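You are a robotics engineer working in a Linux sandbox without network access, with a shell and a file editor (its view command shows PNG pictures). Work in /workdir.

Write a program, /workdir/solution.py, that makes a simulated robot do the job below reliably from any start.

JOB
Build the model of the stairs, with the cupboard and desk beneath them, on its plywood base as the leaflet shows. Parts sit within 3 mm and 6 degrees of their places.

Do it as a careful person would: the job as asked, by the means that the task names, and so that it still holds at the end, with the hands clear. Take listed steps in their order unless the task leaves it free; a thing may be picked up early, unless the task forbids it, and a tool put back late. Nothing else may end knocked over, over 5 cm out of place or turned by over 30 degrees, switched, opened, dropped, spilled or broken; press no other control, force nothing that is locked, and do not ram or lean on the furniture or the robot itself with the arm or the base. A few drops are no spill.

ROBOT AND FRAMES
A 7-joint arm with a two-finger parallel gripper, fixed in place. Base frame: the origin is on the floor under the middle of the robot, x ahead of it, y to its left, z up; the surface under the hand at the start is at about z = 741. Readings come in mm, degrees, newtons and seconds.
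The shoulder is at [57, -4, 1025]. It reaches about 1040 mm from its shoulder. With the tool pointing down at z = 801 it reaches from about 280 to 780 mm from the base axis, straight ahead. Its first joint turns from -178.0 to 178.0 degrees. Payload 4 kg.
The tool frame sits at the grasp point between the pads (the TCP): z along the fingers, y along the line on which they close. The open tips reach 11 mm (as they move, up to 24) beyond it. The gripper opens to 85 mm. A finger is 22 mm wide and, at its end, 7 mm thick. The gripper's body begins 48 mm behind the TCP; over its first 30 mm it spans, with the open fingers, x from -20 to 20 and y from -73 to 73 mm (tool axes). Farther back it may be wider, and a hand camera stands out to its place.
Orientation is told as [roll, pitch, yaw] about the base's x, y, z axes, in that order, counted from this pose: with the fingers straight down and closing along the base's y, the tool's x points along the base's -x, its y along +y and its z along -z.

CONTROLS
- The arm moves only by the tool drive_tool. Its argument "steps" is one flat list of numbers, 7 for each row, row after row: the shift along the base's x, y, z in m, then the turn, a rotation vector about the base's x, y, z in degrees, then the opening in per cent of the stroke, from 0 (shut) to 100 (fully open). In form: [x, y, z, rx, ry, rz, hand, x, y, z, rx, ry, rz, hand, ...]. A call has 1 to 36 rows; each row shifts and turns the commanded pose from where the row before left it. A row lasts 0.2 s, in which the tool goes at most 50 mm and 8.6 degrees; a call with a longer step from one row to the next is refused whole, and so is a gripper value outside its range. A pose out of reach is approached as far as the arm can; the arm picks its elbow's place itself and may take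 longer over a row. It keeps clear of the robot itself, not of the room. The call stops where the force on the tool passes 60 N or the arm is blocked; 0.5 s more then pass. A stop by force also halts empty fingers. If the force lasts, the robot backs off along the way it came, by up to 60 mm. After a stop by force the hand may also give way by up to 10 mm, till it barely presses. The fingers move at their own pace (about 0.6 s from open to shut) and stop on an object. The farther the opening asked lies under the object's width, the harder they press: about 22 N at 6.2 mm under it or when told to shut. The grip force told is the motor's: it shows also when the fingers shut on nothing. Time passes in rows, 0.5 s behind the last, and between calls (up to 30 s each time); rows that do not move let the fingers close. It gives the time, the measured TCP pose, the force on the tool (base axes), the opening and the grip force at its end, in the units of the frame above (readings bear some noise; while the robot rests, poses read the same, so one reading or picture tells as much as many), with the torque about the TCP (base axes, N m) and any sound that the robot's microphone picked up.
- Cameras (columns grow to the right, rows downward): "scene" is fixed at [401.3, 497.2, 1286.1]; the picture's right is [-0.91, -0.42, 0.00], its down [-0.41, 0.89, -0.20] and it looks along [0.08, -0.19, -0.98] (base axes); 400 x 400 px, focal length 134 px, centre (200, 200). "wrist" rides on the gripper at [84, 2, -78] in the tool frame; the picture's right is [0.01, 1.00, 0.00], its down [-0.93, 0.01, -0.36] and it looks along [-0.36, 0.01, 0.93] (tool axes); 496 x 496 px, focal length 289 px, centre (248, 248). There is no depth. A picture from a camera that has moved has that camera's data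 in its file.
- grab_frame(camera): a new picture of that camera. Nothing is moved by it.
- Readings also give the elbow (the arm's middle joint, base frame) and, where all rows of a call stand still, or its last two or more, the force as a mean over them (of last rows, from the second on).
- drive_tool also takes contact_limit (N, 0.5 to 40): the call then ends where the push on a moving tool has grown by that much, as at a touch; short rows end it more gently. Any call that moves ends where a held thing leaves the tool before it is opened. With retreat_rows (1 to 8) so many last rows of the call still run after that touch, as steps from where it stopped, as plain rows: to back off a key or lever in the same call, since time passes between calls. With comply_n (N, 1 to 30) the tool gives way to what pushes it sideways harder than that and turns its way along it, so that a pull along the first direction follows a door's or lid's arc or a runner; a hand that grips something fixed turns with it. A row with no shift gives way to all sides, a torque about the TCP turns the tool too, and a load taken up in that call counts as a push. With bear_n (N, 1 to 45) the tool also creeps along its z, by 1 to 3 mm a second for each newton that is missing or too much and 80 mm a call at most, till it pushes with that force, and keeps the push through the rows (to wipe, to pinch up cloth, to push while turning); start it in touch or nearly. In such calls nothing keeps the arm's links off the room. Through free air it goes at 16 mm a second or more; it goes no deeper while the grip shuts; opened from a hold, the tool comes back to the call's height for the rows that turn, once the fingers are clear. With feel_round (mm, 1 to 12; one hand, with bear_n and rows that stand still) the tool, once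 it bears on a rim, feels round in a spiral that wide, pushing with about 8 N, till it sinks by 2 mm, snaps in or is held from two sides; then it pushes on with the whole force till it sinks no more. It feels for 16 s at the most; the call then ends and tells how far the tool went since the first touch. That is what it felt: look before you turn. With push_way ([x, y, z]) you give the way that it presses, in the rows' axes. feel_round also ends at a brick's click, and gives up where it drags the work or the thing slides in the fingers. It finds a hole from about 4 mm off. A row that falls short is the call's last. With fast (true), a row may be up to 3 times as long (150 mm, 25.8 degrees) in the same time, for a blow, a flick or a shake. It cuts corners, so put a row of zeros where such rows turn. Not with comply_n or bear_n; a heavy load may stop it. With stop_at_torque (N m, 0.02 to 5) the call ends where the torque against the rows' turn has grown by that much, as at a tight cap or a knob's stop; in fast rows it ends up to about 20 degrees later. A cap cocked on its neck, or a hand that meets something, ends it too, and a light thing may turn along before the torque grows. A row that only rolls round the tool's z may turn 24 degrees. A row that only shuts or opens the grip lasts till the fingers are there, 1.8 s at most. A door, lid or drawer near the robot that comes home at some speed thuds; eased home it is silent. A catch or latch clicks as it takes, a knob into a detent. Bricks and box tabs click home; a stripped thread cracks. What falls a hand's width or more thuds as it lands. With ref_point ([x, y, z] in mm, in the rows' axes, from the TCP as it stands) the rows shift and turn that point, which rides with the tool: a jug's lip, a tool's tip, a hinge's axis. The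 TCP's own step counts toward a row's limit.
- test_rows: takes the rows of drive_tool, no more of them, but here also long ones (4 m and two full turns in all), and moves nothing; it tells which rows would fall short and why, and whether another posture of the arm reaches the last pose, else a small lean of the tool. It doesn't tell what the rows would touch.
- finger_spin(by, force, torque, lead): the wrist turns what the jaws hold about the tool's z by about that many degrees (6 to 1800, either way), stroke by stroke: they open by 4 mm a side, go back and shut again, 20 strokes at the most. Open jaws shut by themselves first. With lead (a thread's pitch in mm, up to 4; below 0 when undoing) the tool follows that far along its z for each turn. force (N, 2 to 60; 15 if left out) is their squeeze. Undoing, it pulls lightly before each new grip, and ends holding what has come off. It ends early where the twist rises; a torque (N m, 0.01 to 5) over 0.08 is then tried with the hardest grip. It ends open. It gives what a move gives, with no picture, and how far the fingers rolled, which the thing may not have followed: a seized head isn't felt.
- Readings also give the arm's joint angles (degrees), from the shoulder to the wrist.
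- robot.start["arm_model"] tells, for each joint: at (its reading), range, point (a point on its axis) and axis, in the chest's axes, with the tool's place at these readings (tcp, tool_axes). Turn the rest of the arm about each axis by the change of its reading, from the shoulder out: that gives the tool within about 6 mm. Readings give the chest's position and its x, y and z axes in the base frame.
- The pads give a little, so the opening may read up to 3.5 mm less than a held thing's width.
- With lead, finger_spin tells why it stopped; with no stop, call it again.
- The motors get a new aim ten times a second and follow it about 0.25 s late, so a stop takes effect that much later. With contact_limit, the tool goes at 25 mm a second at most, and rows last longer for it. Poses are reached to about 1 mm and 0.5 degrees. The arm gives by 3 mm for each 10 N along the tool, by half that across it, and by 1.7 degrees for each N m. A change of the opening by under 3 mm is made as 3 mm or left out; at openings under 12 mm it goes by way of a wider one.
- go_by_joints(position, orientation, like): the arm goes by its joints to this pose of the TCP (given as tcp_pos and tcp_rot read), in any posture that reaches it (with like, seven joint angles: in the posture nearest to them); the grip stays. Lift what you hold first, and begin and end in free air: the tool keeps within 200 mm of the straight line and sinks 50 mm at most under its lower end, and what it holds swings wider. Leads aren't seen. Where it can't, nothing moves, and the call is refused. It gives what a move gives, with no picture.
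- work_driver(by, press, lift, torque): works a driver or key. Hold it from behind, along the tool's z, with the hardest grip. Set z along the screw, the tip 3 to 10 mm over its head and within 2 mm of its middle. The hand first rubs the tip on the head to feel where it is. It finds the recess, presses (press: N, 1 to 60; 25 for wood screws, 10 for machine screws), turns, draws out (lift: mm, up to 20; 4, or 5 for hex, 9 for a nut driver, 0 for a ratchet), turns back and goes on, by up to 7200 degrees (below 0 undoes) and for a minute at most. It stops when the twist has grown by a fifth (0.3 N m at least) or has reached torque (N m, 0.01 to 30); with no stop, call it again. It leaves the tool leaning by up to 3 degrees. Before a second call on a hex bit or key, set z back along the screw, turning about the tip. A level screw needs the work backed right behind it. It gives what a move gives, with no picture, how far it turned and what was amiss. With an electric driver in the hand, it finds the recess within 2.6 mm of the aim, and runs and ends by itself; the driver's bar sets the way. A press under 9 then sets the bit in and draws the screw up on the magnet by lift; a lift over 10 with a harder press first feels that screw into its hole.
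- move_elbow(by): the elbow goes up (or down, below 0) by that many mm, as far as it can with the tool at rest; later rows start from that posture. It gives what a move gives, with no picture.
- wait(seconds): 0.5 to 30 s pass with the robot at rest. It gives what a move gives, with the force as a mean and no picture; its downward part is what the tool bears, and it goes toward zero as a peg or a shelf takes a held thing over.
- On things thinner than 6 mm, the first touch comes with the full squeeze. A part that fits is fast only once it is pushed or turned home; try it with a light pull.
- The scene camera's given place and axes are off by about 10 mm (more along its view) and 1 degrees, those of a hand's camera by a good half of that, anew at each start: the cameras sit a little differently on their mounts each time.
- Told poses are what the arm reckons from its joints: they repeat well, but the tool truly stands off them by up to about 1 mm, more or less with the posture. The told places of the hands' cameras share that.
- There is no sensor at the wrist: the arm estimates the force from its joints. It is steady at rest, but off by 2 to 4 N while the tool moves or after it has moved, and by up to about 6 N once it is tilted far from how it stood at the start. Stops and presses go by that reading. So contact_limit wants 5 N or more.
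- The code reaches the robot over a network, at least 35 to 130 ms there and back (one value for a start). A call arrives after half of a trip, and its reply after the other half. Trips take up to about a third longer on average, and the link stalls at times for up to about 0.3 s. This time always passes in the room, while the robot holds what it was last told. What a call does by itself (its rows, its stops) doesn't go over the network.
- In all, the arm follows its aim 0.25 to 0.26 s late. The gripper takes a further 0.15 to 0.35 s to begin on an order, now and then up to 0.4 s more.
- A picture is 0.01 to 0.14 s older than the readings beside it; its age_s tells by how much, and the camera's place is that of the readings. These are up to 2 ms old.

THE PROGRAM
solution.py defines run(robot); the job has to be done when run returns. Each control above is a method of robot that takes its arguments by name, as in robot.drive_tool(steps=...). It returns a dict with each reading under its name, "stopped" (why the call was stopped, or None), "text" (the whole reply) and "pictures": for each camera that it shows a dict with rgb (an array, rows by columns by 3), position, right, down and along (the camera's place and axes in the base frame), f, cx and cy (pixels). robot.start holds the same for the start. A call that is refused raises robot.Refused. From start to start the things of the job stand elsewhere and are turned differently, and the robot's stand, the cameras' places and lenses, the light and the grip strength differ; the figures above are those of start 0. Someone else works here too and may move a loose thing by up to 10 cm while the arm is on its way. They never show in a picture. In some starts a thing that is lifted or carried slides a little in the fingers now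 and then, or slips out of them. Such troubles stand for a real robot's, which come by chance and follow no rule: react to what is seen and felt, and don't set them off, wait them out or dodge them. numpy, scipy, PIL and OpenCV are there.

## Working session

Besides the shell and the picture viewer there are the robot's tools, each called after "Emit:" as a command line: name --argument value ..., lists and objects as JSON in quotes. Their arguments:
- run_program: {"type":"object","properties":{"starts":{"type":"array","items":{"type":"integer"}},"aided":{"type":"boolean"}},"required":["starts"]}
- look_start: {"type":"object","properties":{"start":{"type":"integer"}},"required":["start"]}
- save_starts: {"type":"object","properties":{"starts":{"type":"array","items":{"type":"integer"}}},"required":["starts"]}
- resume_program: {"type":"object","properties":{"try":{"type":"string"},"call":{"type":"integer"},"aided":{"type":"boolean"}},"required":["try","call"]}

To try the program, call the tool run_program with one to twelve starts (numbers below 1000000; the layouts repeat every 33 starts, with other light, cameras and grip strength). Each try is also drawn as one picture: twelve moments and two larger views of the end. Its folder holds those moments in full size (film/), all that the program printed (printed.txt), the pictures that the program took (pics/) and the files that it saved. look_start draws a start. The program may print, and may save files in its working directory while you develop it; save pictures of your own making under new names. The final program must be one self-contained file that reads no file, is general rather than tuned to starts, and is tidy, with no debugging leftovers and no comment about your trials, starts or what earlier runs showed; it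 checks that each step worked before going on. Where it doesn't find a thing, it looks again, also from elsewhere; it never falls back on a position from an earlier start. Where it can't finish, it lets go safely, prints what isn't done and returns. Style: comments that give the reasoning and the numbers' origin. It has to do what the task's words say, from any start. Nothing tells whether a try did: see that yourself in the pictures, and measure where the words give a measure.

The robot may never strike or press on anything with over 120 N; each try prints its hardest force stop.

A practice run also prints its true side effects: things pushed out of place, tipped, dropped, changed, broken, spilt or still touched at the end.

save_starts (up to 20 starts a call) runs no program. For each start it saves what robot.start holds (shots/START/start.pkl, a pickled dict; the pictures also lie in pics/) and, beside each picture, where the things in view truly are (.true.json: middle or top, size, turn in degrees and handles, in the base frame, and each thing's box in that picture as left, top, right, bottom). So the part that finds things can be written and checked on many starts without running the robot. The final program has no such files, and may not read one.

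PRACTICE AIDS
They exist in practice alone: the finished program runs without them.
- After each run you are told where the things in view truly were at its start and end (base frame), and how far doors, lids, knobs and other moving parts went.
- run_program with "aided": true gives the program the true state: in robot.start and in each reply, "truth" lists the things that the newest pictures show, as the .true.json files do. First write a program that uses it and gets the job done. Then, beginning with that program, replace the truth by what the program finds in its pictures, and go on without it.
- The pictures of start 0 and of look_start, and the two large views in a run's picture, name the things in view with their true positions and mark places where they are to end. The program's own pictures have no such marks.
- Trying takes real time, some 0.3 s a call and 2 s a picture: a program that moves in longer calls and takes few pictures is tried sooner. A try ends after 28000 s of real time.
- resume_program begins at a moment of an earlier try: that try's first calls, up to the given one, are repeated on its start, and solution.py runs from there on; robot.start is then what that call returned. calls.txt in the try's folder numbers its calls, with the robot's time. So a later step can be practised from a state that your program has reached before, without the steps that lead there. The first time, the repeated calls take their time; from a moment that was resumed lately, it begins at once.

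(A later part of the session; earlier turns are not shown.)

```bash
cd /workdir; cat src/25_plan.py src/30_vision.py
```

```text
# ----------------------------------------------------------------------------
# How each kind of part lies, is held and goes in.
# ----------------------------------------------------------------------------

# pose is the tool's, in the part's frame. A rough grip only serves to set a part on another face.
Grip = collections.namedtuple("Grip", "cost pose width rough")
# Near the bench the hand can lean 55 degrees with its camera up and 38 with it down: a quarter turn in all.
WIDE_LEANS = (0, 20, 36, 45, 54)


def grips(point, across, width, depths, cost=0.0, approach=-EZ, leans=(0, 15, 30, 45), cants=(0,), rough=False):
    """Ways to pinch a part at a point. Both tips pass the point by one of the depths, the first being the best.

    The hand may lean either way along the pads, or be canted a little across them.
    """
    axes, found = pose(point, np.column_stack([np.cross(across, approach), across, approach])), []
    leans, cants = (np.union1d(angles, np.negative(angles)) for angles in (leans, cants))
    for (k, depth), lean, cant, half in itertools.product(enumerate(depths), leans, cants, (0, 180)):
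        depth += abs(np.sin(np.radians([cant, lean]))) @ (width / 2, -FINGER_WIDTH / 2)
        tool = axes @ shift(z=depth) @ turn(cant * EX) @ turn(lean * EY) @ turn(half * EZ) @ shift(z=-tip_reach(width))
        found.append(Grip(cost + abs(lean) / 20 + abs(cant) / 6 + 1.5 * k, tool, width, rough))
    return found


def rough_grips(point, across, width, depth, *approaches, cost=1.0, leans=WIDE_LEANS):
    return [grip for way in approaches for grip in grips(point, across, width, [depth], cost, way, leans, rough=True)]


def post_grips(z, width, *elsewhere):
    """Near the top, from above or from the side. A fallen post may have to be taken elsewhere: (z, width)."""
    return grips((0, 0, z), EY, width, [12]) + grips((0, 0, z), EY, width, [9, width / 2], 1, EX, WIDE_LEANS) + [
        grip for z, width in elsewhere for grip in rough_grips((0, 0, z), EY, width, 4, EX, cost=3, leans=(0, 25, 50))]


def string_grips(point, *elsewhere):
    """Over the centre of mass. A fallen string is stood up by its top step, and shifted by (point, across, width)."""
    return grips(point, EY, 12, [12]) + [
        grip for z in (145, 153) for grip in rough_grips((100, 0, z), EX, 40, 6, EY, -EY, cost=(z - 141) / 4)] + [
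        grip for hold in elsewhere for grip in rough_grips(*hold, 5, EY, -EY, cost=4, leans=(0, 20, 40))]


class Kind:
    """
    rests   how it usually lies on the bench, up to a turn about the vertical
    faces   how it can lie on a flat top after a fall; the first is the proper way
    drops   (turn, height) from which it may be let go, to fall onto the first face
    entry   how far over its place it first meets its pins or slots
    push    the force (N) that it bears there without turning in the weakest grip
    camera  the sides (model bearings) from which the hand's camera sees it go in well
    clear   the share of its outline that pictures show as clear edges when it is where it is thought to be
    twins   the turns that leave it the same
    decoy   a turn that leaves it looking nearly the same from afar
    """

    def __init__(self, name, shape, rests, faces, holds, entry, push, camera, clear, twins=(), drops=(), decoy=None):
        self.name, self.shape, self.entry, self.push, self.camera = name, shape, entry, push, camera
        self.rests, self.faces, self.twins = rests, [shape.laid(turn(face)) for face in faces], [np.eye(4), *twins]
        self.clear, self.decoy, self.layings = clear, decoy, [(face, face) for face in self.faces]
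        self.layings[1:1] = [(shift(z=height) @ shape.laid(turn(tilt)), self.faces[0]) for tilt, height in drops]
        self.grips = [grip for grip in sorted(holds, key=lambda grip: grip.cost)
                      if shape.distance(apply(grip.pose, finger_cloud(grip.width + 10))).min() > 0.5]

    def nearest_twin(self, T, other):
        """Of the poses that look the same as T, the one that is turned least from another."""
        return min((T @ twin for twin in self.twins), key=lambda U: norm(turn_between(other, U)))

    def up(self, T):
        """At pose T, the upward normal of the face that the part most nearly lies on."""
        return max((T[:3, :3] @ twin[:3, :3] @ face[2, :3] for twin in self.twins for face in self.faces),
                   key=lambda normal: normal[2])


HALF_TURN, ANY_TURN = [turn(180 * EZ)], [turn(a * EZ) for a in range(15, 360, 15)]
UPRIGHT = np.zeros(3)
LID_LIES = -12.0 * EX              # on a flat top the lid lies on its lip and its plug

CUPBOARDS = Kind(
    "cupboard", CUPBOARD, [shift()], [UPRIGHT, 90 * EX, -90 * EX, -90 * EY, 62 * EY, 180 * EX],
    [grip for d in (0, -12, 12) for grip in
     grips((d, 0, 56), EY, 50, [24, 17, 11], abs(d) / 6) + grips((0, d, 56), EX, 44, [8.5], 3 + abs(d) / 6)]
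    + rough_grips((0, 0, 28), EY, 50, 12, EX, -EX, EZ) + rough_grips((8, 0, 35), EX, 60, 12, EY, -EY),
    entry=9.5, push=10, camera=(0, 180), clear=0.73)
LEGS = Kind(
    "desk leg", LEG, [shift()], [UPRIGHT, 90 * EY, 90 * EX],
    grips((0, 0, 48), EX, 12, [23]) + grips((0, 0, 48), EY, 50, [23], 2)
    + rough_grips((0, 0, 26), EY, 50, 6, EX) + rough_grips((0, 0, 26), EX, 12, 8, EY),
    entry=SLOT_DEPTH, push=10, camera=(90, 180), clear=0.6, twins=HALF_TURN)
WELLS = Kind(
    "desk well", WELL, [shift()], [UPRIGHT, 180 * EX, -90 * EY, 90 * EX],
    grips((0, 0, 14), EY, 50, [13, 10, 7]) + grips((43, 0, 14), EX, 3.4, [8, 5], 4)
    + rough_grips((15, 0, 7), EY, 50, 6.5, EZ, -EZ) + rough_grips((38, 19, 7), EZ, 14, 17, -EY),
    entry=6, push=6, camera=(0, 180), clear=0.83, twins=HALF_TURN)
LIDS = Kind(
    "desk lid", LID, [shift(z=6) @ turn(LID_LIES)] + [shift(z=16) @ turn(tilt * EX) for tilt in (-5, 0, 5)],
    [LID_LIES, 180 * EX, 90 * EY, -90 * EY],
    # Fingers that end on the splayed lip slide up it. So they pass its edge, or else pinch the top alone.
    [grip for x in (0, -25, 25) for grip in
     grips((x, -2.5, -6.7), turn(LID_LIES)[1, :3], 57.5, [4], abs(x) / 15, -turn(LID_LIES)[2, :3])
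     + grips((x, -1.5, 0), EY, 53.6, [0.7], 4 + abs(x) / 15)]
    + rough_grips((0, -2.8, 0), EY, 55.6, 3, EZ),
    entry=13.5, push=6, camera=(0, 180), clear=0.73, drops=[(LID_LIES, 7)], decoy=turn(180 * EZ, -1.4 * EY))
WALL_STRINGS, OPEN_STRINGS = (Kind(
    name, shape, [shift(z=2)], [UPRIGHT, 90 * EX, -90 * EX], holds, entry=SLOT_DEPTH, push=6, camera=(180,), clear=clear)
    for name, shape, holds, clear in (
        ("wall string", WALL_STRING, string_grips((32, 0, 95), ((-50, 0, 27), EZ, 54)), 0.62),
        ("open string", OPEN_STRING, string_grips((24, 0, 93), ((113, 0, 60), EX, 14), ((113, 0, 20), EX, 14),
                                                  ((-94, 0, 14), EZ, 28)), 0.85)))
TREADS = Kind(       # on the ladder, on the mat, or with one edge fallen off the ladder's end
    "tread", TREAD, [shift(z=10) @ turn(90 * EZ), shift(), shift(z=7) @ turn(11 * EY), shift(z=8.5) @ turn(23 * EY)],
    [UPRIGHT, 90 * EY],
    [grip for y in (0, -17, 17, -36, 36) for grip in grips((0, y, 0), EX, 43, [5, 0.4, -1.2], abs(y) / 25, cants=(0, 6))]
    + rough_grips((-21.5, 0, 3), EZ, 6, 14, EX),
    entry=6, push=6, camera=(90,), clear=0.85, twins=HALF_TURN, drops=[(UPRIGHT, 7), (45 * EY, 0)])
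BALUSTERS, NEWELS = (Kind(
    name, shape, [shift(z=5)], [90 * EY], holds, entry=TENON, push=8, camera=(90, 180), clear=clear, twins=ANY_TURN)
    for name, shape, holds, clear in (
        ("baluster", BALUSTER, post_grips(80, 9, (24, 10), (50, 10), (92, 8.6), (5, 5)), 0.72),
        ("newel post", NEWEL, post_grips(87, 14, (28, 14), (55, 12.6), (5, 5)), 0.6)))
RAILS = Kind(
    "handrail", RAIL, [shift(z=18) @ turn(roll * EX) @ inv(RAIL_AXES) for roll in (-90, 90)],
    [PITCH * EY, 90 * EX, -90 * EX],
    [grip for s in (0, 26, 36) for grip in grips(s * RAIL_AXES[:3, 0], EY, 12, [11, 8, 5], s / 40, leans=(0, 15, 30))]
    + [grip for s in (0, -30, 30) for side in (-EY, EY)
       for grip in grips(s * RAIL_AXES[:3, 0], RAIL_AXES[:3, 2], 10, [7], abs(s) / 40, side, (0, 15, 30), rough=True)],
    entry=10, push=6, camera=(180,), clear=0.7, twins=[turn(180 * EY)], decoy=turn(180 * RAIL_AXES[:3, 0]))


class Part:
    """One part of the kit: its place in the model frame, the parts it rests on, and its pose once found."""

    def __init__(self, kind, place, *mates):
        self.kind, self.shape, self.place, self.mates = kind, kind.shape, shift(*place), mates
        self.release = np.eye(4)      # where the fingers let go of it, seen from its place
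        self.pose, self.fitted = None, False


def leaflet_steps():
    """The parts in the leaflet's order."""
    step_z = STEP_Z - SLOT_DEPTH
    post_z = step_z + TREAD_THICK - TENON
    cupboard, leg = Part(CUPBOARDS, (CUPBOARD_X, 0, 0)), Part(LEGS, (LEG_X, 0, -SLOT_DEPTH))
    well = Part(WELLS, (LEG_X - 35.25, 0, 40), cupboard, leg)
    lid = Part(LIDS, (LEG_X - 35.25, 0, 54), well)
    strings = [Part(WALL_STRINGS, (0, STRING_Y, -SLOT_DEPTH)), Part(OPEN_STRINGS, (0, -STRING_Y, -SLOT_DEPTH))]
    treads = [Part(TREADS, (x, 0, z), *strings) for x, z in zip(STEP_X, step_z)]
    # Behind the second tread the cupboard leaves 4.5 mm for a 7.5 mm finger. That tread is set on its
    # pin with its back edge raised over the cupboard's top, and sinks the last 8 mm by itself.
    treads[1].release = shift(z=5.3) @ turn(-10.5 * EY)
    balusters, newels = ([Part(kind, (STEP_X[k], -STRING_Y, post_z[k]), treads[k]) for k in steps]
                         for kind, steps in ((BALUSTERS, (1, 2, 3, 4)), (NEWELS, (0, 5))))
    rail = Part(RAILS, (STEP_X.mean(), -STRING_Y, post_z.mean() + 97 + 7), *newels)
    return [cupboard, leg, well, lid, *strings, *treads, *balusters, *newels, rail]


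# ----------------------------------------------------------------------------
# Measuring: a shape's edges are laid on the edges in the pictures.
# ----------------------------------------------------------------------------

def sample(image, uv, mode=cv2.INTER_LINEAR):
    """The image's values at any array of pixels; 0 outside it."""
    flat = uv.reshape(1, -1, 2).astype(np.float32)
    values = [cv2.remap(image, flat[:, k:k + 30000], None, mode)[0] for k in range(0, flat.shape[1], 30000)]
    return np.concatenate(values).reshape(uv.shape[:-1] + image.shape[2:])


def ramp(x, zero, one):
    return np.clip((x - zero) / (one - zero), 0, 1)


def in_sight(points, eye, blockers):
    """Which points no (shape, pose) blocker hides from the eye."""
    seen, middle = np.ones(len(points), bool), points.mean(0)
    spread, sight = norm(points - middle).max(), middle - eye
    for shape, T in blockers:
        centre = apply(T, shape.centre) - eye
        if norm(centre - np.clip(centre @ sight / (sight @ sight), 0, 1) * sight) < shape.radius + spread:
            seen &= ~shape.hides(apply(inv(T), points + 1.5 * unit(eye - points)), apply(inv(T), eye))
    return seen


class View:
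    """One picture. `mount` corrects the camera's told pose and is shared by the hand's views."""

    def __init__(self, picture, mount=np.eye(4), tool=None, opening=None):
        self.rgb, self.f = np.ascontiguousarray(picture["rgb"], np.uint8), float(picture["f"])
        self.middle = np.array([picture["cx"], picture["cy"]]) - 0.5    # pixel centres are whole numbers
        u, _, vt = np.linalg.svd(np.column_stack([picture[k] for k in ("right", "down", "along")]))
        self.told, self.mount = pose(picture["position"], u @ vt), mount
        self.tool, self.opening = tool, opening

    @property
    def camera(self):
        return self.told @ self.mount

    @property
    def eye(self):
        return self.camera[:3, 3]

    def pixels(self, local):
        return self.middle + self.f * local[..., :2] / np.maximum(local[..., 2:], 1.0)

    def project(self, points):
        return self.pixels(apply(inv(self.camera), points))

    def gradient(self):
        smooth = cv2.GaussianBlur(self.rgb.astype(np.float32), (0, 0), 0.6)
        return [cv2.Scharr(smooth, cv2.CV_32F, dx, 1 - dx, scale=1 / 32) for dx in (1, 0)]

    def free(self):
        """1 where the picture shows the room, 0 on the fingers and at the border."""
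        mask = np.zeros(self.rgb.shape[:2], np.uint8)
        mask[4:-4, 4:-4] = 1
        if self.tool is not None:
            for solid in finger_solids(self.opening):
                hull = cv2.convexHull(self.project(apply(self.tool, solid.corners)).round().astype(np.int32))
                cv2.fillConvexPoly(mask, hull, 0)
        return cv2.erode(mask, np.ones((5, 5), np.uint8))

    def colours(self):
        """How well each pixel fits each of the kit's COLOURS, 0 to 255.

        Light and cast vary, so colours are taken as log ratios against the green mat's in the same picture.
        """
        r, g, b = np.log(cv2.GaussianBlur(self.rgb.astype(np.float32), (0, 0), 0.8) + 4).transpose(2, 0, 1)
        tone = np.stack([r - g, b - g, g], -1)
        pixels = cv2.blur(tone, (5, 5))[::3, ::3][(self.free[::3, ::3] > 0) & (g[::3, ::3] > np.log(35))]
        green = pixels[:, 0] + 0.3 * pixels[:, 1]
        mat = np.median(pixels[green <= np.percentile(green, 8)], 0)
        for _ in range(3):
            off = norm(pixels[:, :2] - mat[:2])
            mat = np.median(pixels[off <= max(0.05, off.min())], 0)
        red, blue, light = (tone - mat).transpose(2, 0, 1)
        warm = red - 0.25 * blue
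        wood = ramp(warm, 0.15, 0.3) * ramp(light, -1.2, -0.7)
        brown = ramp(red, 0.2, 0.38) * ramp(light, 0.55, 0.25)
        white = ramp(light, 0.05, 0.4) * ramp(warm, 0.42, 0.28) * ramp(red, 0.02, 0.08)
        slate = ramp(blue + 0.3 * red, 0.03, 0.11) * ramp(blue, -0.02, 0.03) * ramp(light, 1.1, 0.8)
        return (255 * np.stack([wood, brown, white, slate], -1)).astype(np.uint8)

    def unblot(self):
        vars(self).pop("free", None)

    def blot_out(self, shape, T):
        local = apply(inv(self.camera) @ T, shape.cloud)
        uv = self.pixels(local[local[:, 2] > 20])
        if len(uv):
            cv2.fillConvexPoly(self.free, cv2.convexHull(uv.round().astype(np.int32)), 0)

    def blot_edges(self, things):
        """Leave out the edges that belong to (shape, pose) things, so that no other shape is laid on them."""
        lines = []
        for shape, T in things:
            points, tangents = self.outline(shape, T, things)
            lines += list(self.project(apply(T, points[:, None] + tangents[:, None] * shape.spacing * [[-0.6], [0.6]])))
        cv2.polylines(self.free, [line.round().astype(np.int32) for line in lines], False, 0, 2)

    def shows(self, points, blockers=()):
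        """Which points lie in the picture, hidden neither by the fingers nor by (shape, pose) blockers."""
        if not len(points):
            return np.zeros(0, bool)
        inside = sample(self.free, self.project(points)[None], cv2.INTER_NEAREST)[0] > 0
        return inside & in_sight(points, self.eye, blockers)

    def outline(self, shape, T, blockers):
        points, tangents = shape.outline(apply(inv(T), self.eye))
        seen = self.shows(apply(T, points), blockers)
        return points[seen], tangents[seen]

    def edges_near(self, local, tangents, reach):
        """For edge points in the camera's frame: the picture's best edge within `reach` pixels across each.

        Gives the normals in the picture, the offsets along them, how clear each edge is (0 to 1)
        and the share of its length that foreshortening leaves.
        """
        uv = self.pixels(local)
        along = self.pixels(local + tangents) - uv
        length = np.minimum(norm(along) * local[:, 2] / self.f, 1)
        normal = unit(along)[:, ::-1] * (1, -1)
        offsets = np.arange(-reach - 0.5, reach + 0.6, 0.5)
        gx, gy = (sample(g, uv[:, None] + offsets[:, None] * normal[:, None], cv2.INTER_CUBIC) for g in self.gradient)
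        nx, ny = normal.T[:, :, None, None]
        across, aslant = norm(gx * nx + gy * ny), norm(gy * nx - gx * ny)
        # Grain gives slopes of about 3 grey levels a pixel; a clear edge is steeper and runs the right way.
        clear = across ** 2 / (across ** 2 + 4 * aslant ** 2 + 6.0 ** 2)
        before, peak, after = across[:, :-2], across[:, 1:-1], across[:, 2:]
        clear = clear[:, 1:-1] * ((peak >= before) & (peak > after))
        best = np.arange(len(uv)), (clear * peak ** 0.3 * np.exp(-(offsets[1:-1] / reach) ** 2)).argmax(1)
        vertex = 0.25 * (after - before)[best] / np.maximum((2 * peak - before - after)[best], 1e-6)
        return normal, offsets[1:-1][best[1]] + np.clip(vertex, -0.25, 0.25), clear[best], length


class Group:
    """Several (shape, pose) members that are fitted as one."""

    def __init__(self, members):
        self.members = members

    def outline(self, eye):
        seen = [(T, *shape.outline(apply(inv(T), eye))) for shape, T in self.members]
        return np.vstack([apply(T, p) for T, p, _ in seen]), np.vstack([t @ T[:3, :3].T for T, _, t in seen])


def twist(x):
    return shift(*x[:3]) @ turn(x[3:6])


def twist_rows(points, pull):
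    """How much a twist (mm, degrees) moves points along the given directions."""
    return np.hstack([pull, np.radians(np.cross(points, pull))])


Fit = collections.namedtuple("Fit", "pose support count spread mount")


def fit(shape, start, views, freedom, frame=None, blockers=(), reaches=(6, 4, 2.5, 1.5, 1.5), mount_freedom=1e-4):
    """Move a shape from `start` till its edges lie on the pictures' (robust Gauss-Newton).

    freedom holds the standard deviations of the shifts along, and turns about, the axes of `frame`.
    The arm's told pose is off by some tenths of a millimetre, differently in each posture, so every
    view but the last may shift by that much: the result holds for the newest view's posture.
    support is the share of the outline that was found again, count the number of points behind it.
    """
    frame = pose(apply(start, shape.centre)) if frame is None else frame
    sigma = np.r_[freedom, np.broadcast_to(mount_freedom, 6), np.full(3 * len(views) - 3, 0.3), [1e-4] * 3]
    x, prior = np.zeros(len(sigma)), np.diag(sigma ** -2.0)
    outlines = None
    for round_, reach in enumerate(reaches):
        T = frame @ twist(x[:6]) @ inv(frame) @ start
        if round_ in (0, 2):
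            outlines = [view.outline(shape, T, blockers) for view in views]
        rows = []
        for k, (view, (points, tangents)) in enumerate(zip(views, outlines)):
            if len(points):
                own = slice(12 + 3 * k, 15 + 3 * k)
                camera = view.camera @ twist(x[6:12]) @ shift(*x[own])
                M, F = inv(camera) @ T, inv(frame) @ camera
                local = apply(M, points)
                normal, offset, clear, length = view.edges_near(local, tangents @ M[:3, :3].T, reach)
                depth = np.maximum(local[:, 2:], 1.0)
                pull = np.c_[normal, -(normal * local[:, :2]).sum(1, keepdims=True) / depth] * view.f / depth
                J = np.zeros((len(local), len(x)))
                J[:, :6] = twist_rows(apply(F, local) - x[:3], pull @ F[:3, :3].T)
                J[:, 6:12], J[:, own] = -twist_rows(local, pull), -pull
                rows.append((J, offset, clear, length))
        if not rows:
            return Fit(start, 0.0, 0, np.asarray(freedom, float), np.eye(4))
        J, offset, clear, length = (np.concatenate(column) for column in zip(*rows))
        step = np.zeros(len(x))
        for scale in (reach, reach / 2, reach / 3):
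            # Neighbouring points share their errors, so each counts as good to one pixel only.
            weight = clear * length / (1 + ((offset - J @ step) / scale) ** 2)
            H = J.T @ (J * weight[:, None]) + prior
            step = np.linalg.solve(H, J.T @ (weight * offset) - prior @ x)
        x += step
    found = clear * np.exp(-0.5 * ((offset - J @ step) / 0.8) ** 2)
    return Fit(frame @ twist(x[:6]) @ inv(frame) @ start, found @ length / max(length.sum(), 1.0), length.sum(),
               np.sqrt(np.diag(np.linalg.inv(H))[:6]), twist(x[6:12]))
```

```bash
cd /workdir; cat src/40_search.py src/50_arm.py
```

```text
# ----------------------------------------------------------------------------
# Finding: the pictures are laid on level planes. A thing's edges and colours
# agree between the views on the planes at their own heights.
# ----------------------------------------------------------------------------

class Survey:
    """A patch of the table (ranges of x and y in `frame`) as several views show it."""

    CELL, LEVEL_STEP = 2.0, 3.0

    def __init__(self, views, frame, xs, ys):
        self.views, self.frame, self.levels = views, frame, {}
        self.x, self.y = np.meshgrid(np.arange(*xs, self.CELL), np.arange(*ys, self.CELL))

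    def level(self, k):
        """Edge direction (as cosine and sine of twice its angle) and the COLOURS on plane number k."""
        if k not in self.levels:
            points = apply(self.frame, np.stack([self.x, self.y, np.full_like(self.x, k * self.LEVEL_STEP)], -1))
            total, count = np.zeros((6,) + self.x.shape, np.float32), np.full(self.x.shape, 0.05, np.float32)
            for view in self.views:
                uv = view.project(points)
                weight = sample(view.free, uv, cv2.INTER_NEAREST) * unit(view.eye - points)[..., 2].clip(0) ** 4
                flat = cv2.GaussianBlur(sample(view.rgb, uv).astype(np.float32), (0, 0), 0.7)
                gx, gy = (cv2.Sobel(flat, cv2.CV_32F, dx, 1 - dx, scale=1 / 8) for dx in (1, 0))
                xx, yy, xy = ((a * b) @ np.ones(3, np.float32) for a, b in ((gx, gx), (gy, gy), (gx, gy)))
                total[:2] += weight * np.array([yy - xx, -2 * xy]) / (xx + yy + 12.0 ** 2)
                total[2:] += weight * sample(view.colours, uv).transpose(2, 0, 1) / 255
                count += weight
            self.levels[k] = total / count
        return self.levels[k]

    def add_shifted(self, score, layer, weight, point):
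        dx, dy = np.round(point[:2] / self.CELL).astype(int)
        h, w = score.shape
        if abs(dx) < w and abs(dy) < h:
            score[max(-dy, 0):h - max(dy, 0), max(-dx, 0):w - max(dx, 0)] += \
                np.float32(weight) * layer[max(dy, 0):h + min(dy, 0), max(dx, 0):w + min(dx, 0)]

    def candidates(self, shape, rest, span, keep):
        """The likeliest poses of a shape that lies as in `rest`, turned by up to `span` about the vertical."""
        points, tangents = shape.outline(apply(inv(rest), 1e4 * EZ))
        points, tangents = apply(rest, points), tangents @ rest[:3, :3].T
        level = np.round(points[:, 2] / self.LEVEL_STEP).astype(int)
        flat = abs(tangents[:, 2]) < 0.6
        levels = [k for k, _ in collections.Counter(level[flat]).most_common(6)]
        chosen = np.flatnonzero(flat & np.isin(level, levels))
        chosen = chosen[np.linspace(0, len(chosen) - 1, min(len(chosen), 48)).astype(int)]
        faces = apply(rest, shape.skin)
        face_level = np.round(faces[:, 2] / self.LEVEL_STEP).astype(int)
        upward = shape.skin_normals @ rest[2, :3] > 0.4
        tinted = np.flatnonzero(upward & np.isin(face_level, levels) | (not shape.flat_sided))
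        tinted = tinted[np.linspace(0, len(tinted) - 1, min(len(tinted), 16)).astype(int)]

        best, best_yaw = np.full(self.x.shape, -9, np.float32), np.zeros(self.x.shape)
        step = np.clip(np.degrees(1.5 * self.CELL / norm(points[:, :2]).max()), 1.5, 6)
        for yaw in np.arange(-span / 2, span / 2 + 1e-6, step):
            R, score = turn(yaw * EZ), np.zeros_like(best)
            for i in chosen:
                twice = 2 * np.radians(bearing(tangents[i]) + yaw)
                for layer, share in zip(self.level(level[i]), (np.cos(twice), np.sin(twice))):
                    self.add_shifted(score, layer, share / len(chosen), apply(R, points[i]))
            for i in tinted:
                layer = self.level(face_level[i])[2 + shape.skin_colours[i]]
                self.add_shifted(score, layer, 0.5 / len(tinted), apply(R, faces[i]))
            best_yaw[score > best] = yaw
            best = np.maximum(best, score)
        peaks = np.flatnonzero(best == cv2.dilate(best, np.ones((9, 9), np.uint8)))
        return [self.frame @ shift(self.x.flat[i], self.y.flat[i]) @ turn(best_yaw.flat[i] * EZ) @ rest
                for i in peaks[np.argsort(-best.flat[peaks])[:keep]]]


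class Sketch:
    """The straight edges that several views show over the mat, located in space. They find a thing at any tilt.

    Edges that lie on one of the known (shape, pose) things, such as their grain, are left out.
    """

    def __init__(self, views, top, things):
        self.views, self.top = views, top
        self.directions = {view: self.edge_directions(view) for view in views}
        found = [self.locate(view, ends) for view in views for ends in self.segments(view)]
        self.edges = []
        for _, ends, view in sorted(filter(None, found), key=lambda edge: -edge[0]):
            new = all(min(norm(ends - other).max(), norm(ends - other[::-1]).max()) > 9 for other, _ in self.edges)
            if new and all(shape.distance(apply(inv(T), along_line(*ends, 8))).max() > 1 for shape, T in things):
                self.edges.append((ends, view))

    @staticmethod
    def edge_directions(view):
        """Cosine and sine of twice the edges' angle, spread over a few pixels."""
        gx, gy = view.gradient
        xx, yy, xy = ((a * b).sum(2) for a, b in ((gx, gx), (gy, gy), (gx, gy)))
        weight = view.free / (xx + yy + 9.0 ** 2)
        return cv2.GaussianBlur(np.dstack([(yy - xx) * weight, -2 * xy * weight]), (0, 0), 1.1)

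    @staticmethod
    def segments(view):
        """The longest straight edges in a picture that are not blotted out. Red sets the kit off the mat best."""
        lines = cv2.createLineSegmentDetector().detect(view.rgb[..., 0].copy())[0]
        lines = [] if lines is None else sorted(lines.reshape(-1, 2, 2), key=lambda ends: -norm(ends[1] - ends[0]))
        return [ends for ends in lines if norm(ends[1] - ends[0]) > 12 and
                sample(view.free, along_line(*ends, 2)[None], cv2.INTER_NEAREST).mean() > 0.6][:50]

    def agreement(self, view, uv, along):
        """How well the picture's edges at the pixels uv run along the given directions, -1 to 1."""
        cosine, sine = np.moveaxis(sample(self.directions[view], uv), -1, 0)
        x, y = np.moveaxis(along, -1, 0)
        return (cosine * (x * x - y * y) + sine * 2 * x * y) / (x * x + y * y + 1e-9)

    def nearest_views(self, point):
        seeing = [view for view in self.views if view.project(point).min() > 0 and view.project(point).max() < len(view.rgb)]
        return sorted(seeing, key=lambda view: norm(view.eye - point))[:5]

    def locate(self, view, ends):
        """Slide a segment's ends along their rays till the other views agree: (merit, ends, view), or None."""
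        rays = np.c_[(ends - view.middle) / view.f, np.ones(2)]
        tracks = []
        for ray in rays:
            points = apply(view.camera, ray / np.arange(1 / 600, 1 / 90, 5e-5)[:, None])      # steps of some 2 pixels
            local = apply(inv(self.top), points)
            tracks.append(points[((local > (MAT_X[0], MAT_Y[0] + 8, -2)) & (local < (MAT_X[1], MAT_Y[1], 240))).all(1)])
        if not all(map(len, tracks)):
            return None
        others = [other for other in self.nearest_views(tracks[0][:30].mean(0)) if other is not view]
        score, share = np.zeros((len(tracks[0]), len(tracks[1]))), np.linspace(0.05, 0.95, 8, dtype=np.float32)[:, None]
        for other in others:
            a, b = (other.project(track).astype(np.float32) for track in tracks)
            along = (b - a[:, None])[:, :, None]
            uv = a[:, None, None] + share * along
            score += self.agreement(other, uv, along).mean(2) / (len(others) + 0.5)
        i, j = np.unravel_index(score.argmax(), score.shape)
        found = np.array([tracks[0][i], tracks[1][j]])
        return score[i, j] * norm(ends[1] - ends[0]) ** 0.3, found, view

    def scores(self, shape, poses, views, count):
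        """A quick score for many poses, from about `count` edge points and the colour."""
        p, t, n1, n2 = np.random.default_rng(0).permutation(shape.wire)[:count].astype(np.float32).transpose(1, 0, 2)
        skin = np.arange(0, len(shape.skin), max(4 * len(shape.skin) // count, 1))
        total, weights, tint = 0.0, count / 10, 0.0
        for view in views:
            M = (inv(view.camera) @ poses).astype(np.float32)
            R, origin = M[:, :3, :3].transpose(0, 2, 1), M[:, None, :3, 3]
            uv = view.pixels(p @ R + origin)
            weight = edge_shows(unit(-origin @ M[:, :3, :3] - p), n1, n2)
            total += (weight * self.agreement(view, uv, view.pixels((p + t) @ R + origin) - uv)).sum(1)
            weights += weight.sum(1)
            colours = sample(view.colours, view.pixels(shape.skin[skin] @ R + origin))
            tint += colours[:, range(len(skin)), shape.skin_colours[skin]].mean(1)
        return total / weights + 0.25 * tint / 255 / len(views)

    def candidates(self, shape, keep):
        """Poses that lay one of the shape's edges on a located one, and are rolled about it to fit the views best."""
        found, count = [], 32 if shape.flat_sided else 100
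        for ends, view in self.edges[:60]:
            length, poses = norm(ends[1] - ends[0]), []
            onto = pose(ends[0]) @ turn(turn_onto(EZ + 1e-3 * EX, ends[1] - ends[0]))
            for a, b in (line[::way] for line in shape.lines for way in (1, -1)):
                spare = norm(b - a) - length
                if -9 < spare < 1.5 * length:
                    upright = turn(turn_onto(b - a + 1e-3, EZ)) @ pose(-a)
                    steps = int(norm(apply(upright, shape.corners)[:, :2]).max() * 1.6) + 1
                    rolls = np.tile(np.eye(4), (steps, 1, 1))
                    rolls[:, :3, :3] = Rotation.from_euler("z", np.arange(steps)[:, None] * 2 * np.pi / steps).as_matrix()
                    slides = np.linspace(0, spare, 12 if not shape.flat_sided else 2) if spare > 3 else [spare / 2]
                    poses += [onto @ rolls @ (shift(z=-slide) @ upright) for slide in slides]
            if poses:
                poses = np.vstack(poses)
                heights = inv(self.top)[2] @ poses
                poses = poses[(heights[:, :3] @ shape.corners.T).min(1) + heights[:, 3] > -6]
            if len(poses):
                poses = poses[np.argsort(-self.scores(shape, poses, [view], count))[:300]]
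                scores = self.scores(shape, poses, self.nearest_views(ends.mean(0)) or [view], 4 * count)
                found += [(scores[k], poses[k]) for k in np.argsort(-scores)[:3]]
        return distinct(shape, found, keep)


def distinct(shape, scored, keep):
    """Of (score, pose) pairs, the best poses that do not fill much the same space."""
    kept = []
    for _, T in sorted(scored, key=lambda s: -s[0]):
        if len(kept) < keep and all(shape.distance(apply(inv(U) @ T, shape.corners)).max() > 3 for U in kept):
            kept.append(T)
    return kept


def colour_match(shape, T, views, blockers=(), enough=1.0):
    """The share of a shape's visible faces that shows its colour, against the share that is `enough`; 1 at most.

    It is lowered where most of the shape is hidden, for then anything fits.
    """
    total, count, shown = 0.0, 1.0, []
    for view in views:
        eye = apply(inv(T), view.eye)
        facing = (unit(eye - shape.skin) * shape.skin_normals).sum(1)
        front = np.flatnonzero(facing > 0.2)
        if len(front):
            points = apply(T, shape.skin[front])
            weight, colours = facing[front] * view.shows(points, blockers), sample(view.colours, view.project(points))
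            total += weight @ colours[range(len(front)), shape.skin_colours[front]] / 255
            count += weight.sum()
            shown.append(weight.sum() / facing[front].sum())
    return min(total / count / enough, 1.0) * ramp(np.mean(sorted(shown)[-2:] or 0), 0, 0.5)


# ----------------------------------------------------------------------------
# The arm. Its lengths and joint ranges are those of robot.start["arm_model"].
# ----------------------------------------------------------------------------

SHOULDER = np.array([60.0, 0.0, 1025.0])
UPPER_ARM, FOREARM, HAND = 421.0, 314.4, 309.5
LONGEST, SHORTEST = 716.0, 275.0       # shoulder to wrist, with the elbow well off both its stops
STROKE = 85.0
FINGERS_DOWN = turn(180 * EX)


def hand_axes(heading, lean=0.0):
    """Fingers down and the camera's side towards `heading`; then leant over to that side."""
    return turn(heading * EZ) @ turn(lean * EY) @ FINGERS_DOWN


def wrist_of(T):
    return apply(T, -HAND * EZ) - SHOULDER


def posture(T):
    """The joint angles, and the elbow's place, that give a pose with the elbow straight up."""
    wrist = wrist_of(T)
    d = np.clip(norm(wrist), UPPER_ARM - FOREARM + 1, UPPER_ARM + FOREARM - 1)
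    at_shoulder, at_wrist = (np.degrees(np.arccos((a * a + d * d - b * b) / (2 * a * d)))
                             for a, b in ((UPPER_ARM, FOREARM), (FOREARM, UPPER_ARM)))
    j1, j2, j4 = bearing(wrist), angle_between(wrist, EZ) - at_shoulder, at_shoulder + at_wrist
    upper = turn(j1 * EZ) @ turn(j2 * EY)
    M = inv(upper @ turn(j4 * EY)) @ T
    joints = [j1, j2, 0.0, j4, -bearing(M[:2, 2]), angle_between(M[:3, 2], EZ), bearing(M[2, :2])]
    return joints, SHOULDER + UPPER_ARM * upper[:3, 2]


def slack(T):
    """How far a pose lies inside the arm's reach, in mm or degrees; below 0 it is outside."""
    wrist = wrist_of(T)
    reach = min(LONGEST - norm(wrist), norm(wrist) - SHORTEST, norm(wrist[:2]) - 170)
    if reach < 0:
        return reach
    j5, j6, j7 = posture(T)[0][4:]
    return min(reach, 150 - abs(j5), 113 - j6, j6 - 15, 172 - abs(j7))


def within_reach(T):
    """The pose, drawn in or pushed out at its height till the wrist can be there."""
    wrist = wrist_of(T)
    near, far = (np.sqrt(max(d ** 2 - wrist[2] ** 2, 170 ** 2)) for d in (SHORTEST, LONGEST))
    return shift(*(unit(wrist[:2]) * np.clip(norm(wrist[:2]), near, far) - wrist[:2])) @ T


def blend(A, B, share):
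    return pose(A[:3, 3] + share * (B - A)[:3, 3], (turn(share * turn_between(A, B)) @ A)[:3, :3])


def straight(A, B, step):
    """Poses from A to B that are `step` mm apart; a degree counts as 5 mm."""
    n = int(max(norm((B - A)[:3, 3]), 5 * norm(turn_between(A, B))) / step) + 1
    return [blend(A, B, (k + 1) / n) for k in range(n)]


def swing(A, B, step):
    """Like straight, but round the shoulder, and never turning the hand through its last joint's stop."""
    def split(T):
        out = T[:3, 3] - SHOULDER
        radial = turn(-bearing(out) * EZ) @ T
        tilt = turn_onto(-EZ, radial[:3, 2])
        j7 = posture(T)[0][6]
        return np.r_[norm(out[:2]), out[2], bearing(out), j7 + wrap(bearing((turn(-tilt) @ radial)[:2, 0]) - j7), tilt]

    def join(q):
        return pose(SHOULDER) @ turn(q[2] * EZ) @ shift(q[0], 0, q[1]) @ turn(q[4:]) @ hand_axes(q[3])
    a, b = split(A), split(B)
    d = b - a
    length = max(norm([d[0], d[1], np.radians(d[2]) * max(a[0], b[0])]), 5 * (abs(d[2] + d[3]) + norm(d[4:])))
    n = int(length / step) + 1
    return [within_reach(join(a + d * (k + 1) / n)) for k in range(n)]


class Arm:
    """The robot's controls. Rows are steps from the commanded pose, which is tracked here as `aim`."""

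    def __init__(self, robot):
        self.robot, self.mount, self.strength = robot, np.eye(4), None
        self.note(robot.start)
        self.aim, self.grip = self.tool, min(self.opening, STROKE)
        self.camera = inv(self.tool) @ View(self.picture("wrist")).told

    def note(self, reply):
        turned = Rotation.from_euler("xyz", reply["tcp_rot"], degrees=True).as_matrix()
        self.tool = pose(reply["tcp_pos"], turned @ np.diag([-1.0, 1.0, -1.0]))
        self.opening, self.force = reply["opening"], np.array(reply["force"])
        self.finger_force = reply["finger_force"]
        self.joints, self.elbow, self.stopped = reply["joint angles"], np.array(reply["elbow"]), reply["stopped"]

    def picture(self, camera):
        return self.robot.grab_frame(camera=camera)["pictures"][camera]

    def view(self):
        view = View(self.picture("wrist"), self.mount, opening=self.opening)
        self.tool = view.tool = view.told @ inv(self.camera)    # the camera's axes are told with more digits
        return view

    def drive(self, path, **options):
        """Go through the poses, a row each where the limits allow. False if the arm was stopped on the way."""
        rows = []
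        for goal in path:
            for T in straight(self.aim, goal, 42):
                rows.append([*(T - self.aim)[:3, 3] / 1000, *turn_between(self.aim, T), 100 * self.grip / STROKE])
                self.aim = T
        for first in range(0, len(rows), 36):
            self.note(self.robot.drive_tool(steps=np.ravel(rows[first:first + 36]).tolist(), **options))
            if self.stopped:
                self.aim = self.tool
                return False
        return True

    def glide(self, path, **options):
        """Drive through free air and come to rest.

        There the tool lands within some tenths of a millimetre of its aim, which keeps the tracking true.
        """
        arrived = self.drive(path + path[-1:], **options)
        lost = norm((self.tool - self.aim)[:3, 3]) > 2.5 or norm(turn_between(self.aim, self.tool)) > 1.2
        self.aim = blend(self.aim, self.tool, 1.0 if lost else 0.3)
        return arrived and not lost

        self.grip = float(np.clip(opening, 0, STROKE))
        self.drive([self.aim] * 3)

    def try_strength(self):
        """The motor's full force shows when the fingers shut on nothing."""
        self.set_grip(0)
        self.drive([self.aim])
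        self.strength = self.finger_force

    def pinch(self, width):
        """Close on a part with about 28 N: from a harder grip it would shoot away if it slipped.

        The force grows from nothing at 2 mm under the width to the full strength at 6.2 mm.
        """
        self.set_grip(width - 2 - 4.2 * min(28 / self.strength, 1.5))
        self.drive([self.aim])
```

```bash
cd /workdir; cat src/60_bench.py
```

```text
# ----------------------------------------------------------------------------
# Moving among the things on the bench.
# ----------------------------------------------------------------------------

class Trouble(Exception):
    """A step did not work as planned."""


class Replan(Trouble):
    """A part lies otherwise than was thought, and its pose has been put right."""


class Stuck(Trouble):
    """There is no plan for a step."""


class Room:
    """Clearance tests against (shape, pose) obstacles and the bench top, whose pose is `top`."""

    ENOUGH = 20.0

    def __init__(self, obstacles, top):
        self.obstacles, self.level = obstacles, inv(top)[2]
        corners = [apply(T, shape.corners) for shape, T in obstacles]
        self.low = np.array([c.min(0) for c in corners]) - self.ENOUGH
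        self.high = np.array([c.max(0) for c in corners]) + self.ENOUGH

    def height(self, points):
        return (points @ self.level[:3]).min() + self.level[3]

    def gap(self, points):
        least = self.ENOUGH
        for k in np.flatnonzero(((self.low < points.max(0)) & (self.high > points.min(0))).all(1)):
            shape, T = self.obstacles[k]
            local = apply(inv(T), points)
            local = local[((local > shape.low - least) & (local < shape.high + least)).all(1)]
            if len(local):
                least = min(least, shape.distance(local).min())
        return least

    def arm_gap(self, T):
        """For the hand's body and the forearm. Their sizes are less sure, so 4 mm are taken off."""
        joints, elbow = posture(T)
        axis = along_line(wrist_of(T) + SHOULDER, elbow, 25)
        points = np.vstack([apply(T, HAND_BODY), apply(T @ turn(joints[6] * EZ), WRIST_LINK)]
                           + [axis + 52 * side for side in (EX, -EX, EY, -EY, EZ, -EZ)])
        return min(self.gap(points), self.height(points)) - 4

    def hand_gap(self, T, cloud):
        """For the whole arm, with `cloud` for the fingers and what they hold."""
        points = apply(T, cloud)
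        return min(self.gap(points), self.height(points), self.arm_gap(T))


class Mover:
    """Knows where things are and takes the hand from place to place without touching them."""

    def __init__(self, robot, parts):
        self.arm, self.parts = Arm(robot), parts
        self.base = self.leaflet = None
        self.held = self.in_hand = None      # the part between the fingers and its pose in the tool frame
        self.handled = None                  # the part that the hand last went for
        self.tries = collections.Counter()   # how often each grip has been tried on the part in work
        self.unknown = []                    # space that has not been looked at yet

    @property
    def top(self):
        return self.base @ shift(z=-BASE_THICK)

    def off_mat(self, T):
        """How far a place lies outside the part of the mat where things are safe to leave."""
        place = apply(inv(self.top), T[:3, 3])[:2]
        return norm(place - place.clip((MAT_X[0] + 40, MAT_Y[0] + 30), (MAT_X[1] - 40, MAT_Y[1] - 100)))

    def things(self, but=()):
        """The base, the leaflet and the parts at rest, as (shape, pose)."""
        found = [(BASE, self.base), (LEAFLET, self.leaflet)]
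        found += [(p.shape, p.pose) for p in self.parts if p is not self.held and p not in but]
        return [(shape, T) for shape, T in found if T is not None]

    def blockers(self, but=()):
        """All that may hide something from the hand's camera just now."""
        held = [] if self.held is None or self.held in but else [(self.held.shape, self.arm.tool @ self.in_hand)]
        return self.things(but) + held + [(rack, self.base) for rack in RACKS]

    def room(self, but=()):
        fixed = [(shape, self.base) for shape in RACKS + SURROUNDINGS + self.unknown]
        return Room(self.things(but) + fixed, self.top)

    def load(self):
        fingers = finger_cloud(round(self.arm.opening))
        return fingers if self.held is None else np.vstack([fingers, apply(self.in_hand, self.held.shape.cloud)])

    def route(self, goal, detours=False):
        """Up, across and down, as low as leaves 12 mm all round. None if there is no such way."""
        room, cloud, start = self.room(), self.load(), self.arm.aim
        least, heights = min(slack(start), slack(goal), 0) - 3, self.top[2, 3] + np.arange(0, 480, 15)

        def free(A, B, margin):
            return all(slack(T) > least and room.hand_gap(T, cloud) > margin for T in swing(A, B, 14))

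        def lifted(T, height):
            return within_reach(shift(z=max(height - T[2, 3], 0)) @ T)

        def leaves(T, U):
            return free(T, U, min(room.hand_gap(T, cloud) - 1.5, 5))
        for height in heights[heights > min(start[2, 3], goal[2, 3]) - 15]:
            A, B = lifted(start, height), lifted(goal, height)
            if free(A, B, 12):
                if leaves(start, A) and leaves(goal, B):
                    return [start, A, B, goal]
                break

        # Far out, the hand cannot rise much before it has come in. Grow ways from both ends till they meet.
        ways, line, random = ([[start]], [[goal]]), [start] + swing(start, goal, 40), np.random.default_rng(0)
        for _ in range(500 if detours else 0):
            near = line[int(np.clip(random.uniform(-0.6, 1.6), 0, 1) * (len(line) - 1))]
            C = within_reach(shift(*random.normal(0, 60, 2), abs(random.normal(0, 130))) @ near)
            if free(C, C, 12):
                for tree in ways:
                    nearest = sorted(tree, key=lambda way: norm((way[-1] - C)[:3, 3]) + 60 * len(way))[:4]
                    tree += itertools.islice((way + [C] for way in nearest if leaves(way[-1], C)), 1)
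                if all(tree[-1][-1] is C for tree in ways):
                    return ways[0][-1] + ways[1][-1][-2::-1]
        return None

    def fall_risk(self, T):
        """How much harm it would do if the held part fell from the hand at pose T; 1 is a fall of no height."""
        shape, local = self.held.shape, inv(self.top) @ T @ self.in_hand
        place, fall = apply(local, shape.centre), apply(local, shape.corners)[:, 2].min()
        scatter = fall / 2 + (10 if shape.flat_sided else 60)
        to_model = norm(np.maximum(abs(place[:2]) - BASE.high[:2], 0))
        to_back = norm(np.maximum([abs(place[0]) - BASE.high[0], STRING_Y - place[1]], 0))      # behind the wall string
        to_reach = 740 - norm((apply(self.top, place) - SHOULDER)[:2])
        distances = np.array([to_model, to_back, to_reach, place[1] - MAT_Y[0]])
        return 1 + fall / 30 + ramp(distances - scatter, np.array([30, 30, 50, 60]), -40) @ (6, 12, 10, 40)

    def low_route(self, start, goal):
        """The way on a grid along which a fall of the held part would do least harm (A* search), or None."""
        room, cloud = self.room(), self.load()
        line, way = [start] + swing(start, goal, 10), (goal - start)[:3, 3] * (1, 1, 0)
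        n, least = int(norm(way) / 40) + 1, min(slack(start), slack(goal), 0) - 3
        grid = np.array([way / n, 35 * unit(np.cross(EZ, way)), 20 * EZ])
        steps = [(i, j, 0) for i in (-1, 0, 1) for j in (-1, 0, 1) if i or j] + [(0, 0, 1), (0, 0, -1)]

        @functools.cache
        def at(cell):
            T = pose(start[:3, 3] + cell @ grid, line[round(np.clip(cell[0] / n, 0, 1) * (len(line) - 1))][:3, :3])
            return T, self.fall_risk(T)

        margins = [(T[:3, 3], min(room.hand_gap(T, cloud) - 1.5, 8)) for T in (start, goal)]

        def free(A, B):
            # Straight over both ends, the way may be as narrow as they are.
            return all(slack(T) > least and room.hand_gap(T, cloud) > min(
                12, *(margin + norm((T[:3, 3] - end)[:2]) / 8 for end, margin in margins)) for T in swing(A, B, 14)[::-1])

        def harm(path):
            return sum(norm((B - A)[:3, 3]) * np.mean([self.fall_risk(T) for T in [A] + swing(A, B, 30)])
                       for A, B in zip(path, path[1:]))

        def straightened(path):
            k = next(k for k in range(len(path) - 1, 0, -1) if k == 1 or
                     harm([path[0], path[k]]) < 1.05 * harm(path[:k + 1]) and free(path[0], path[k]))
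            return [path[0]] + (straightened(path[k:]) if k < len(path) - 1 else path[k:])
        queue, done = [(0.0, 0.0, [(0, 0, 0)])], set()
        while queue:
            _, cost, cells = heapq.heappop(queue)
            cell, (T, risk) = cells[-1], at(cells[-1])
            if cell in done or len(cells) > 1 and not free(at(cells[-2])[0], T):
                continue
            if cell[:2] == (n, 0) and abs(T[2, 3] - goal[2, 3] - 10) <= 10 and free(T, goal):
                return straightened([at(c)[0] for c in cells] + [goal])
            done.add(cell)
            for step in steps:
                i, j, k = near = tuple(np.add(cell, step))
                if -3 < i < n + 3 and abs(j) < 8 and k < 16 and near not in done:
                    total = cost + norm(step @ grid) * (risk + at(near)[1]) / 2
                    heapq.heappush(queue, (total + 6 * norm((at(near)[0] - goal)[:3, 3]), total, cells + [near]))
        return None

    def travel(self, goal, corners=None):
        if self.room().hand_gap(goal, self.load()) < 0:
            raise Trouble("there is no room for the hand where it has to go")
        for _ in range(3):
            corners = corners or self.held and self.low_route(self.arm.aim, goal) or self.route(goal, detours=True)
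            if self.held: note(" way", *[np.round(apply(inv(self.base) @ T @ self.in_hand, self.held.shape.centre)).astype(int) for T in corners or []])
            if corners is None:
                raise Trouble("there is no free way for the arm")
            path = []
            for A, B in zip(corners, corners[1:]):
                if not np.allclose(A, B):
                    leg = swing(A, B, 40 if self.held is None else 30)
                    path += leg + leg[-1:]        # a still row, or the lagging arm would cut the corner
            arrived = self.arm.glide(path or [goal])
            self.check_hold()
            if "force" in str(self.arm.stopped):
                raise Trouble("the hand met something on its way")
            self.raise_elbow()
            if arrived:
                return
            corners = None
        raise Trouble("the arm does not get to its place")

    def check_hold(self):
        arm, part = self.arm, self.held
        if part is not None and (arm.opening < arm.grip + 1.5 or "left the tool" in str(arm.stopped)):
            part.pose, self.held = arm.tool @ self.in_hand, None
            raise Trouble(f"the {part.kind.name} slipped out of the fingers")

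    def raise_elbow(self):
        """The elbow swings aside near a joint's stop and stays there; the reach tests want it up."""
        arm = self.arm
        sunk = posture(arm.tool)[1][2] - arm.elbow[2]
        if sunk > 25 and slack(arm.tool) > 20:
            with contextlib.suppress(arm.robot.Refused):
                arm.note(arm.robot.move_elbow(by=float(sunk)))

    def look_at(self, point, distance, heading, slant=21.0, target=None):
        """A picture of a point, from as near to the wanted viewpoint as reach and room allow.

        The camera stands on the `heading` side and looks down `slant` off the vertical (21 with the fingers
        straight down). Viewpoints from which the `target` part is hidden are passed over.
        """
        room, cloud, camera = self.room(), finger_cloud(STROKE), self.arm.camera @ self.arm.mount
        blockers = self.things([target])
        sights = np.array([point]) if target is None else apply(target.pose, target.shape.skin[::5])
        choices = itertools.product(range(-180, 180, 20), (0, -10, -21, -35, -50, 12), (0, 30, 70, 120, 190))
        cost = {c: abs(c[0]) / 40 + abs(c[1]) / 12 + c[2] / 40 for c in choices}
        best = (np.inf, None)
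        for choice in sorted(cost, key=cost.get):
            if cost[choice] >= best[0]:
                break
            T = hand_axes(heading + choice[0], slant + choice[1] - 21)
            T = pose(point - apply(T @ camera, (distance + choice[2]) * EZ)) @ T
            if slack(T) > 2 and room.hand_gap(T, cloud) > 13:
                hidden = np.mean(~in_sight(sights, (T @ camera)[:3, 3], blockers))
                if cost[choice] + 8 * hidden < best[0]:
                    corners = self.route(T)
                    best = (cost[choice] + 8 * hidden, corners) if corners else best
        if best[1] is None:
            raise Trouble("the camera cannot be brought there")
        self.travel(best[1][-1], best[1])
        if self.arm.grip < STROKE:        # open fingers hide least
            self.arm.set_grip(STROKE)
        return self.arm.view()
```

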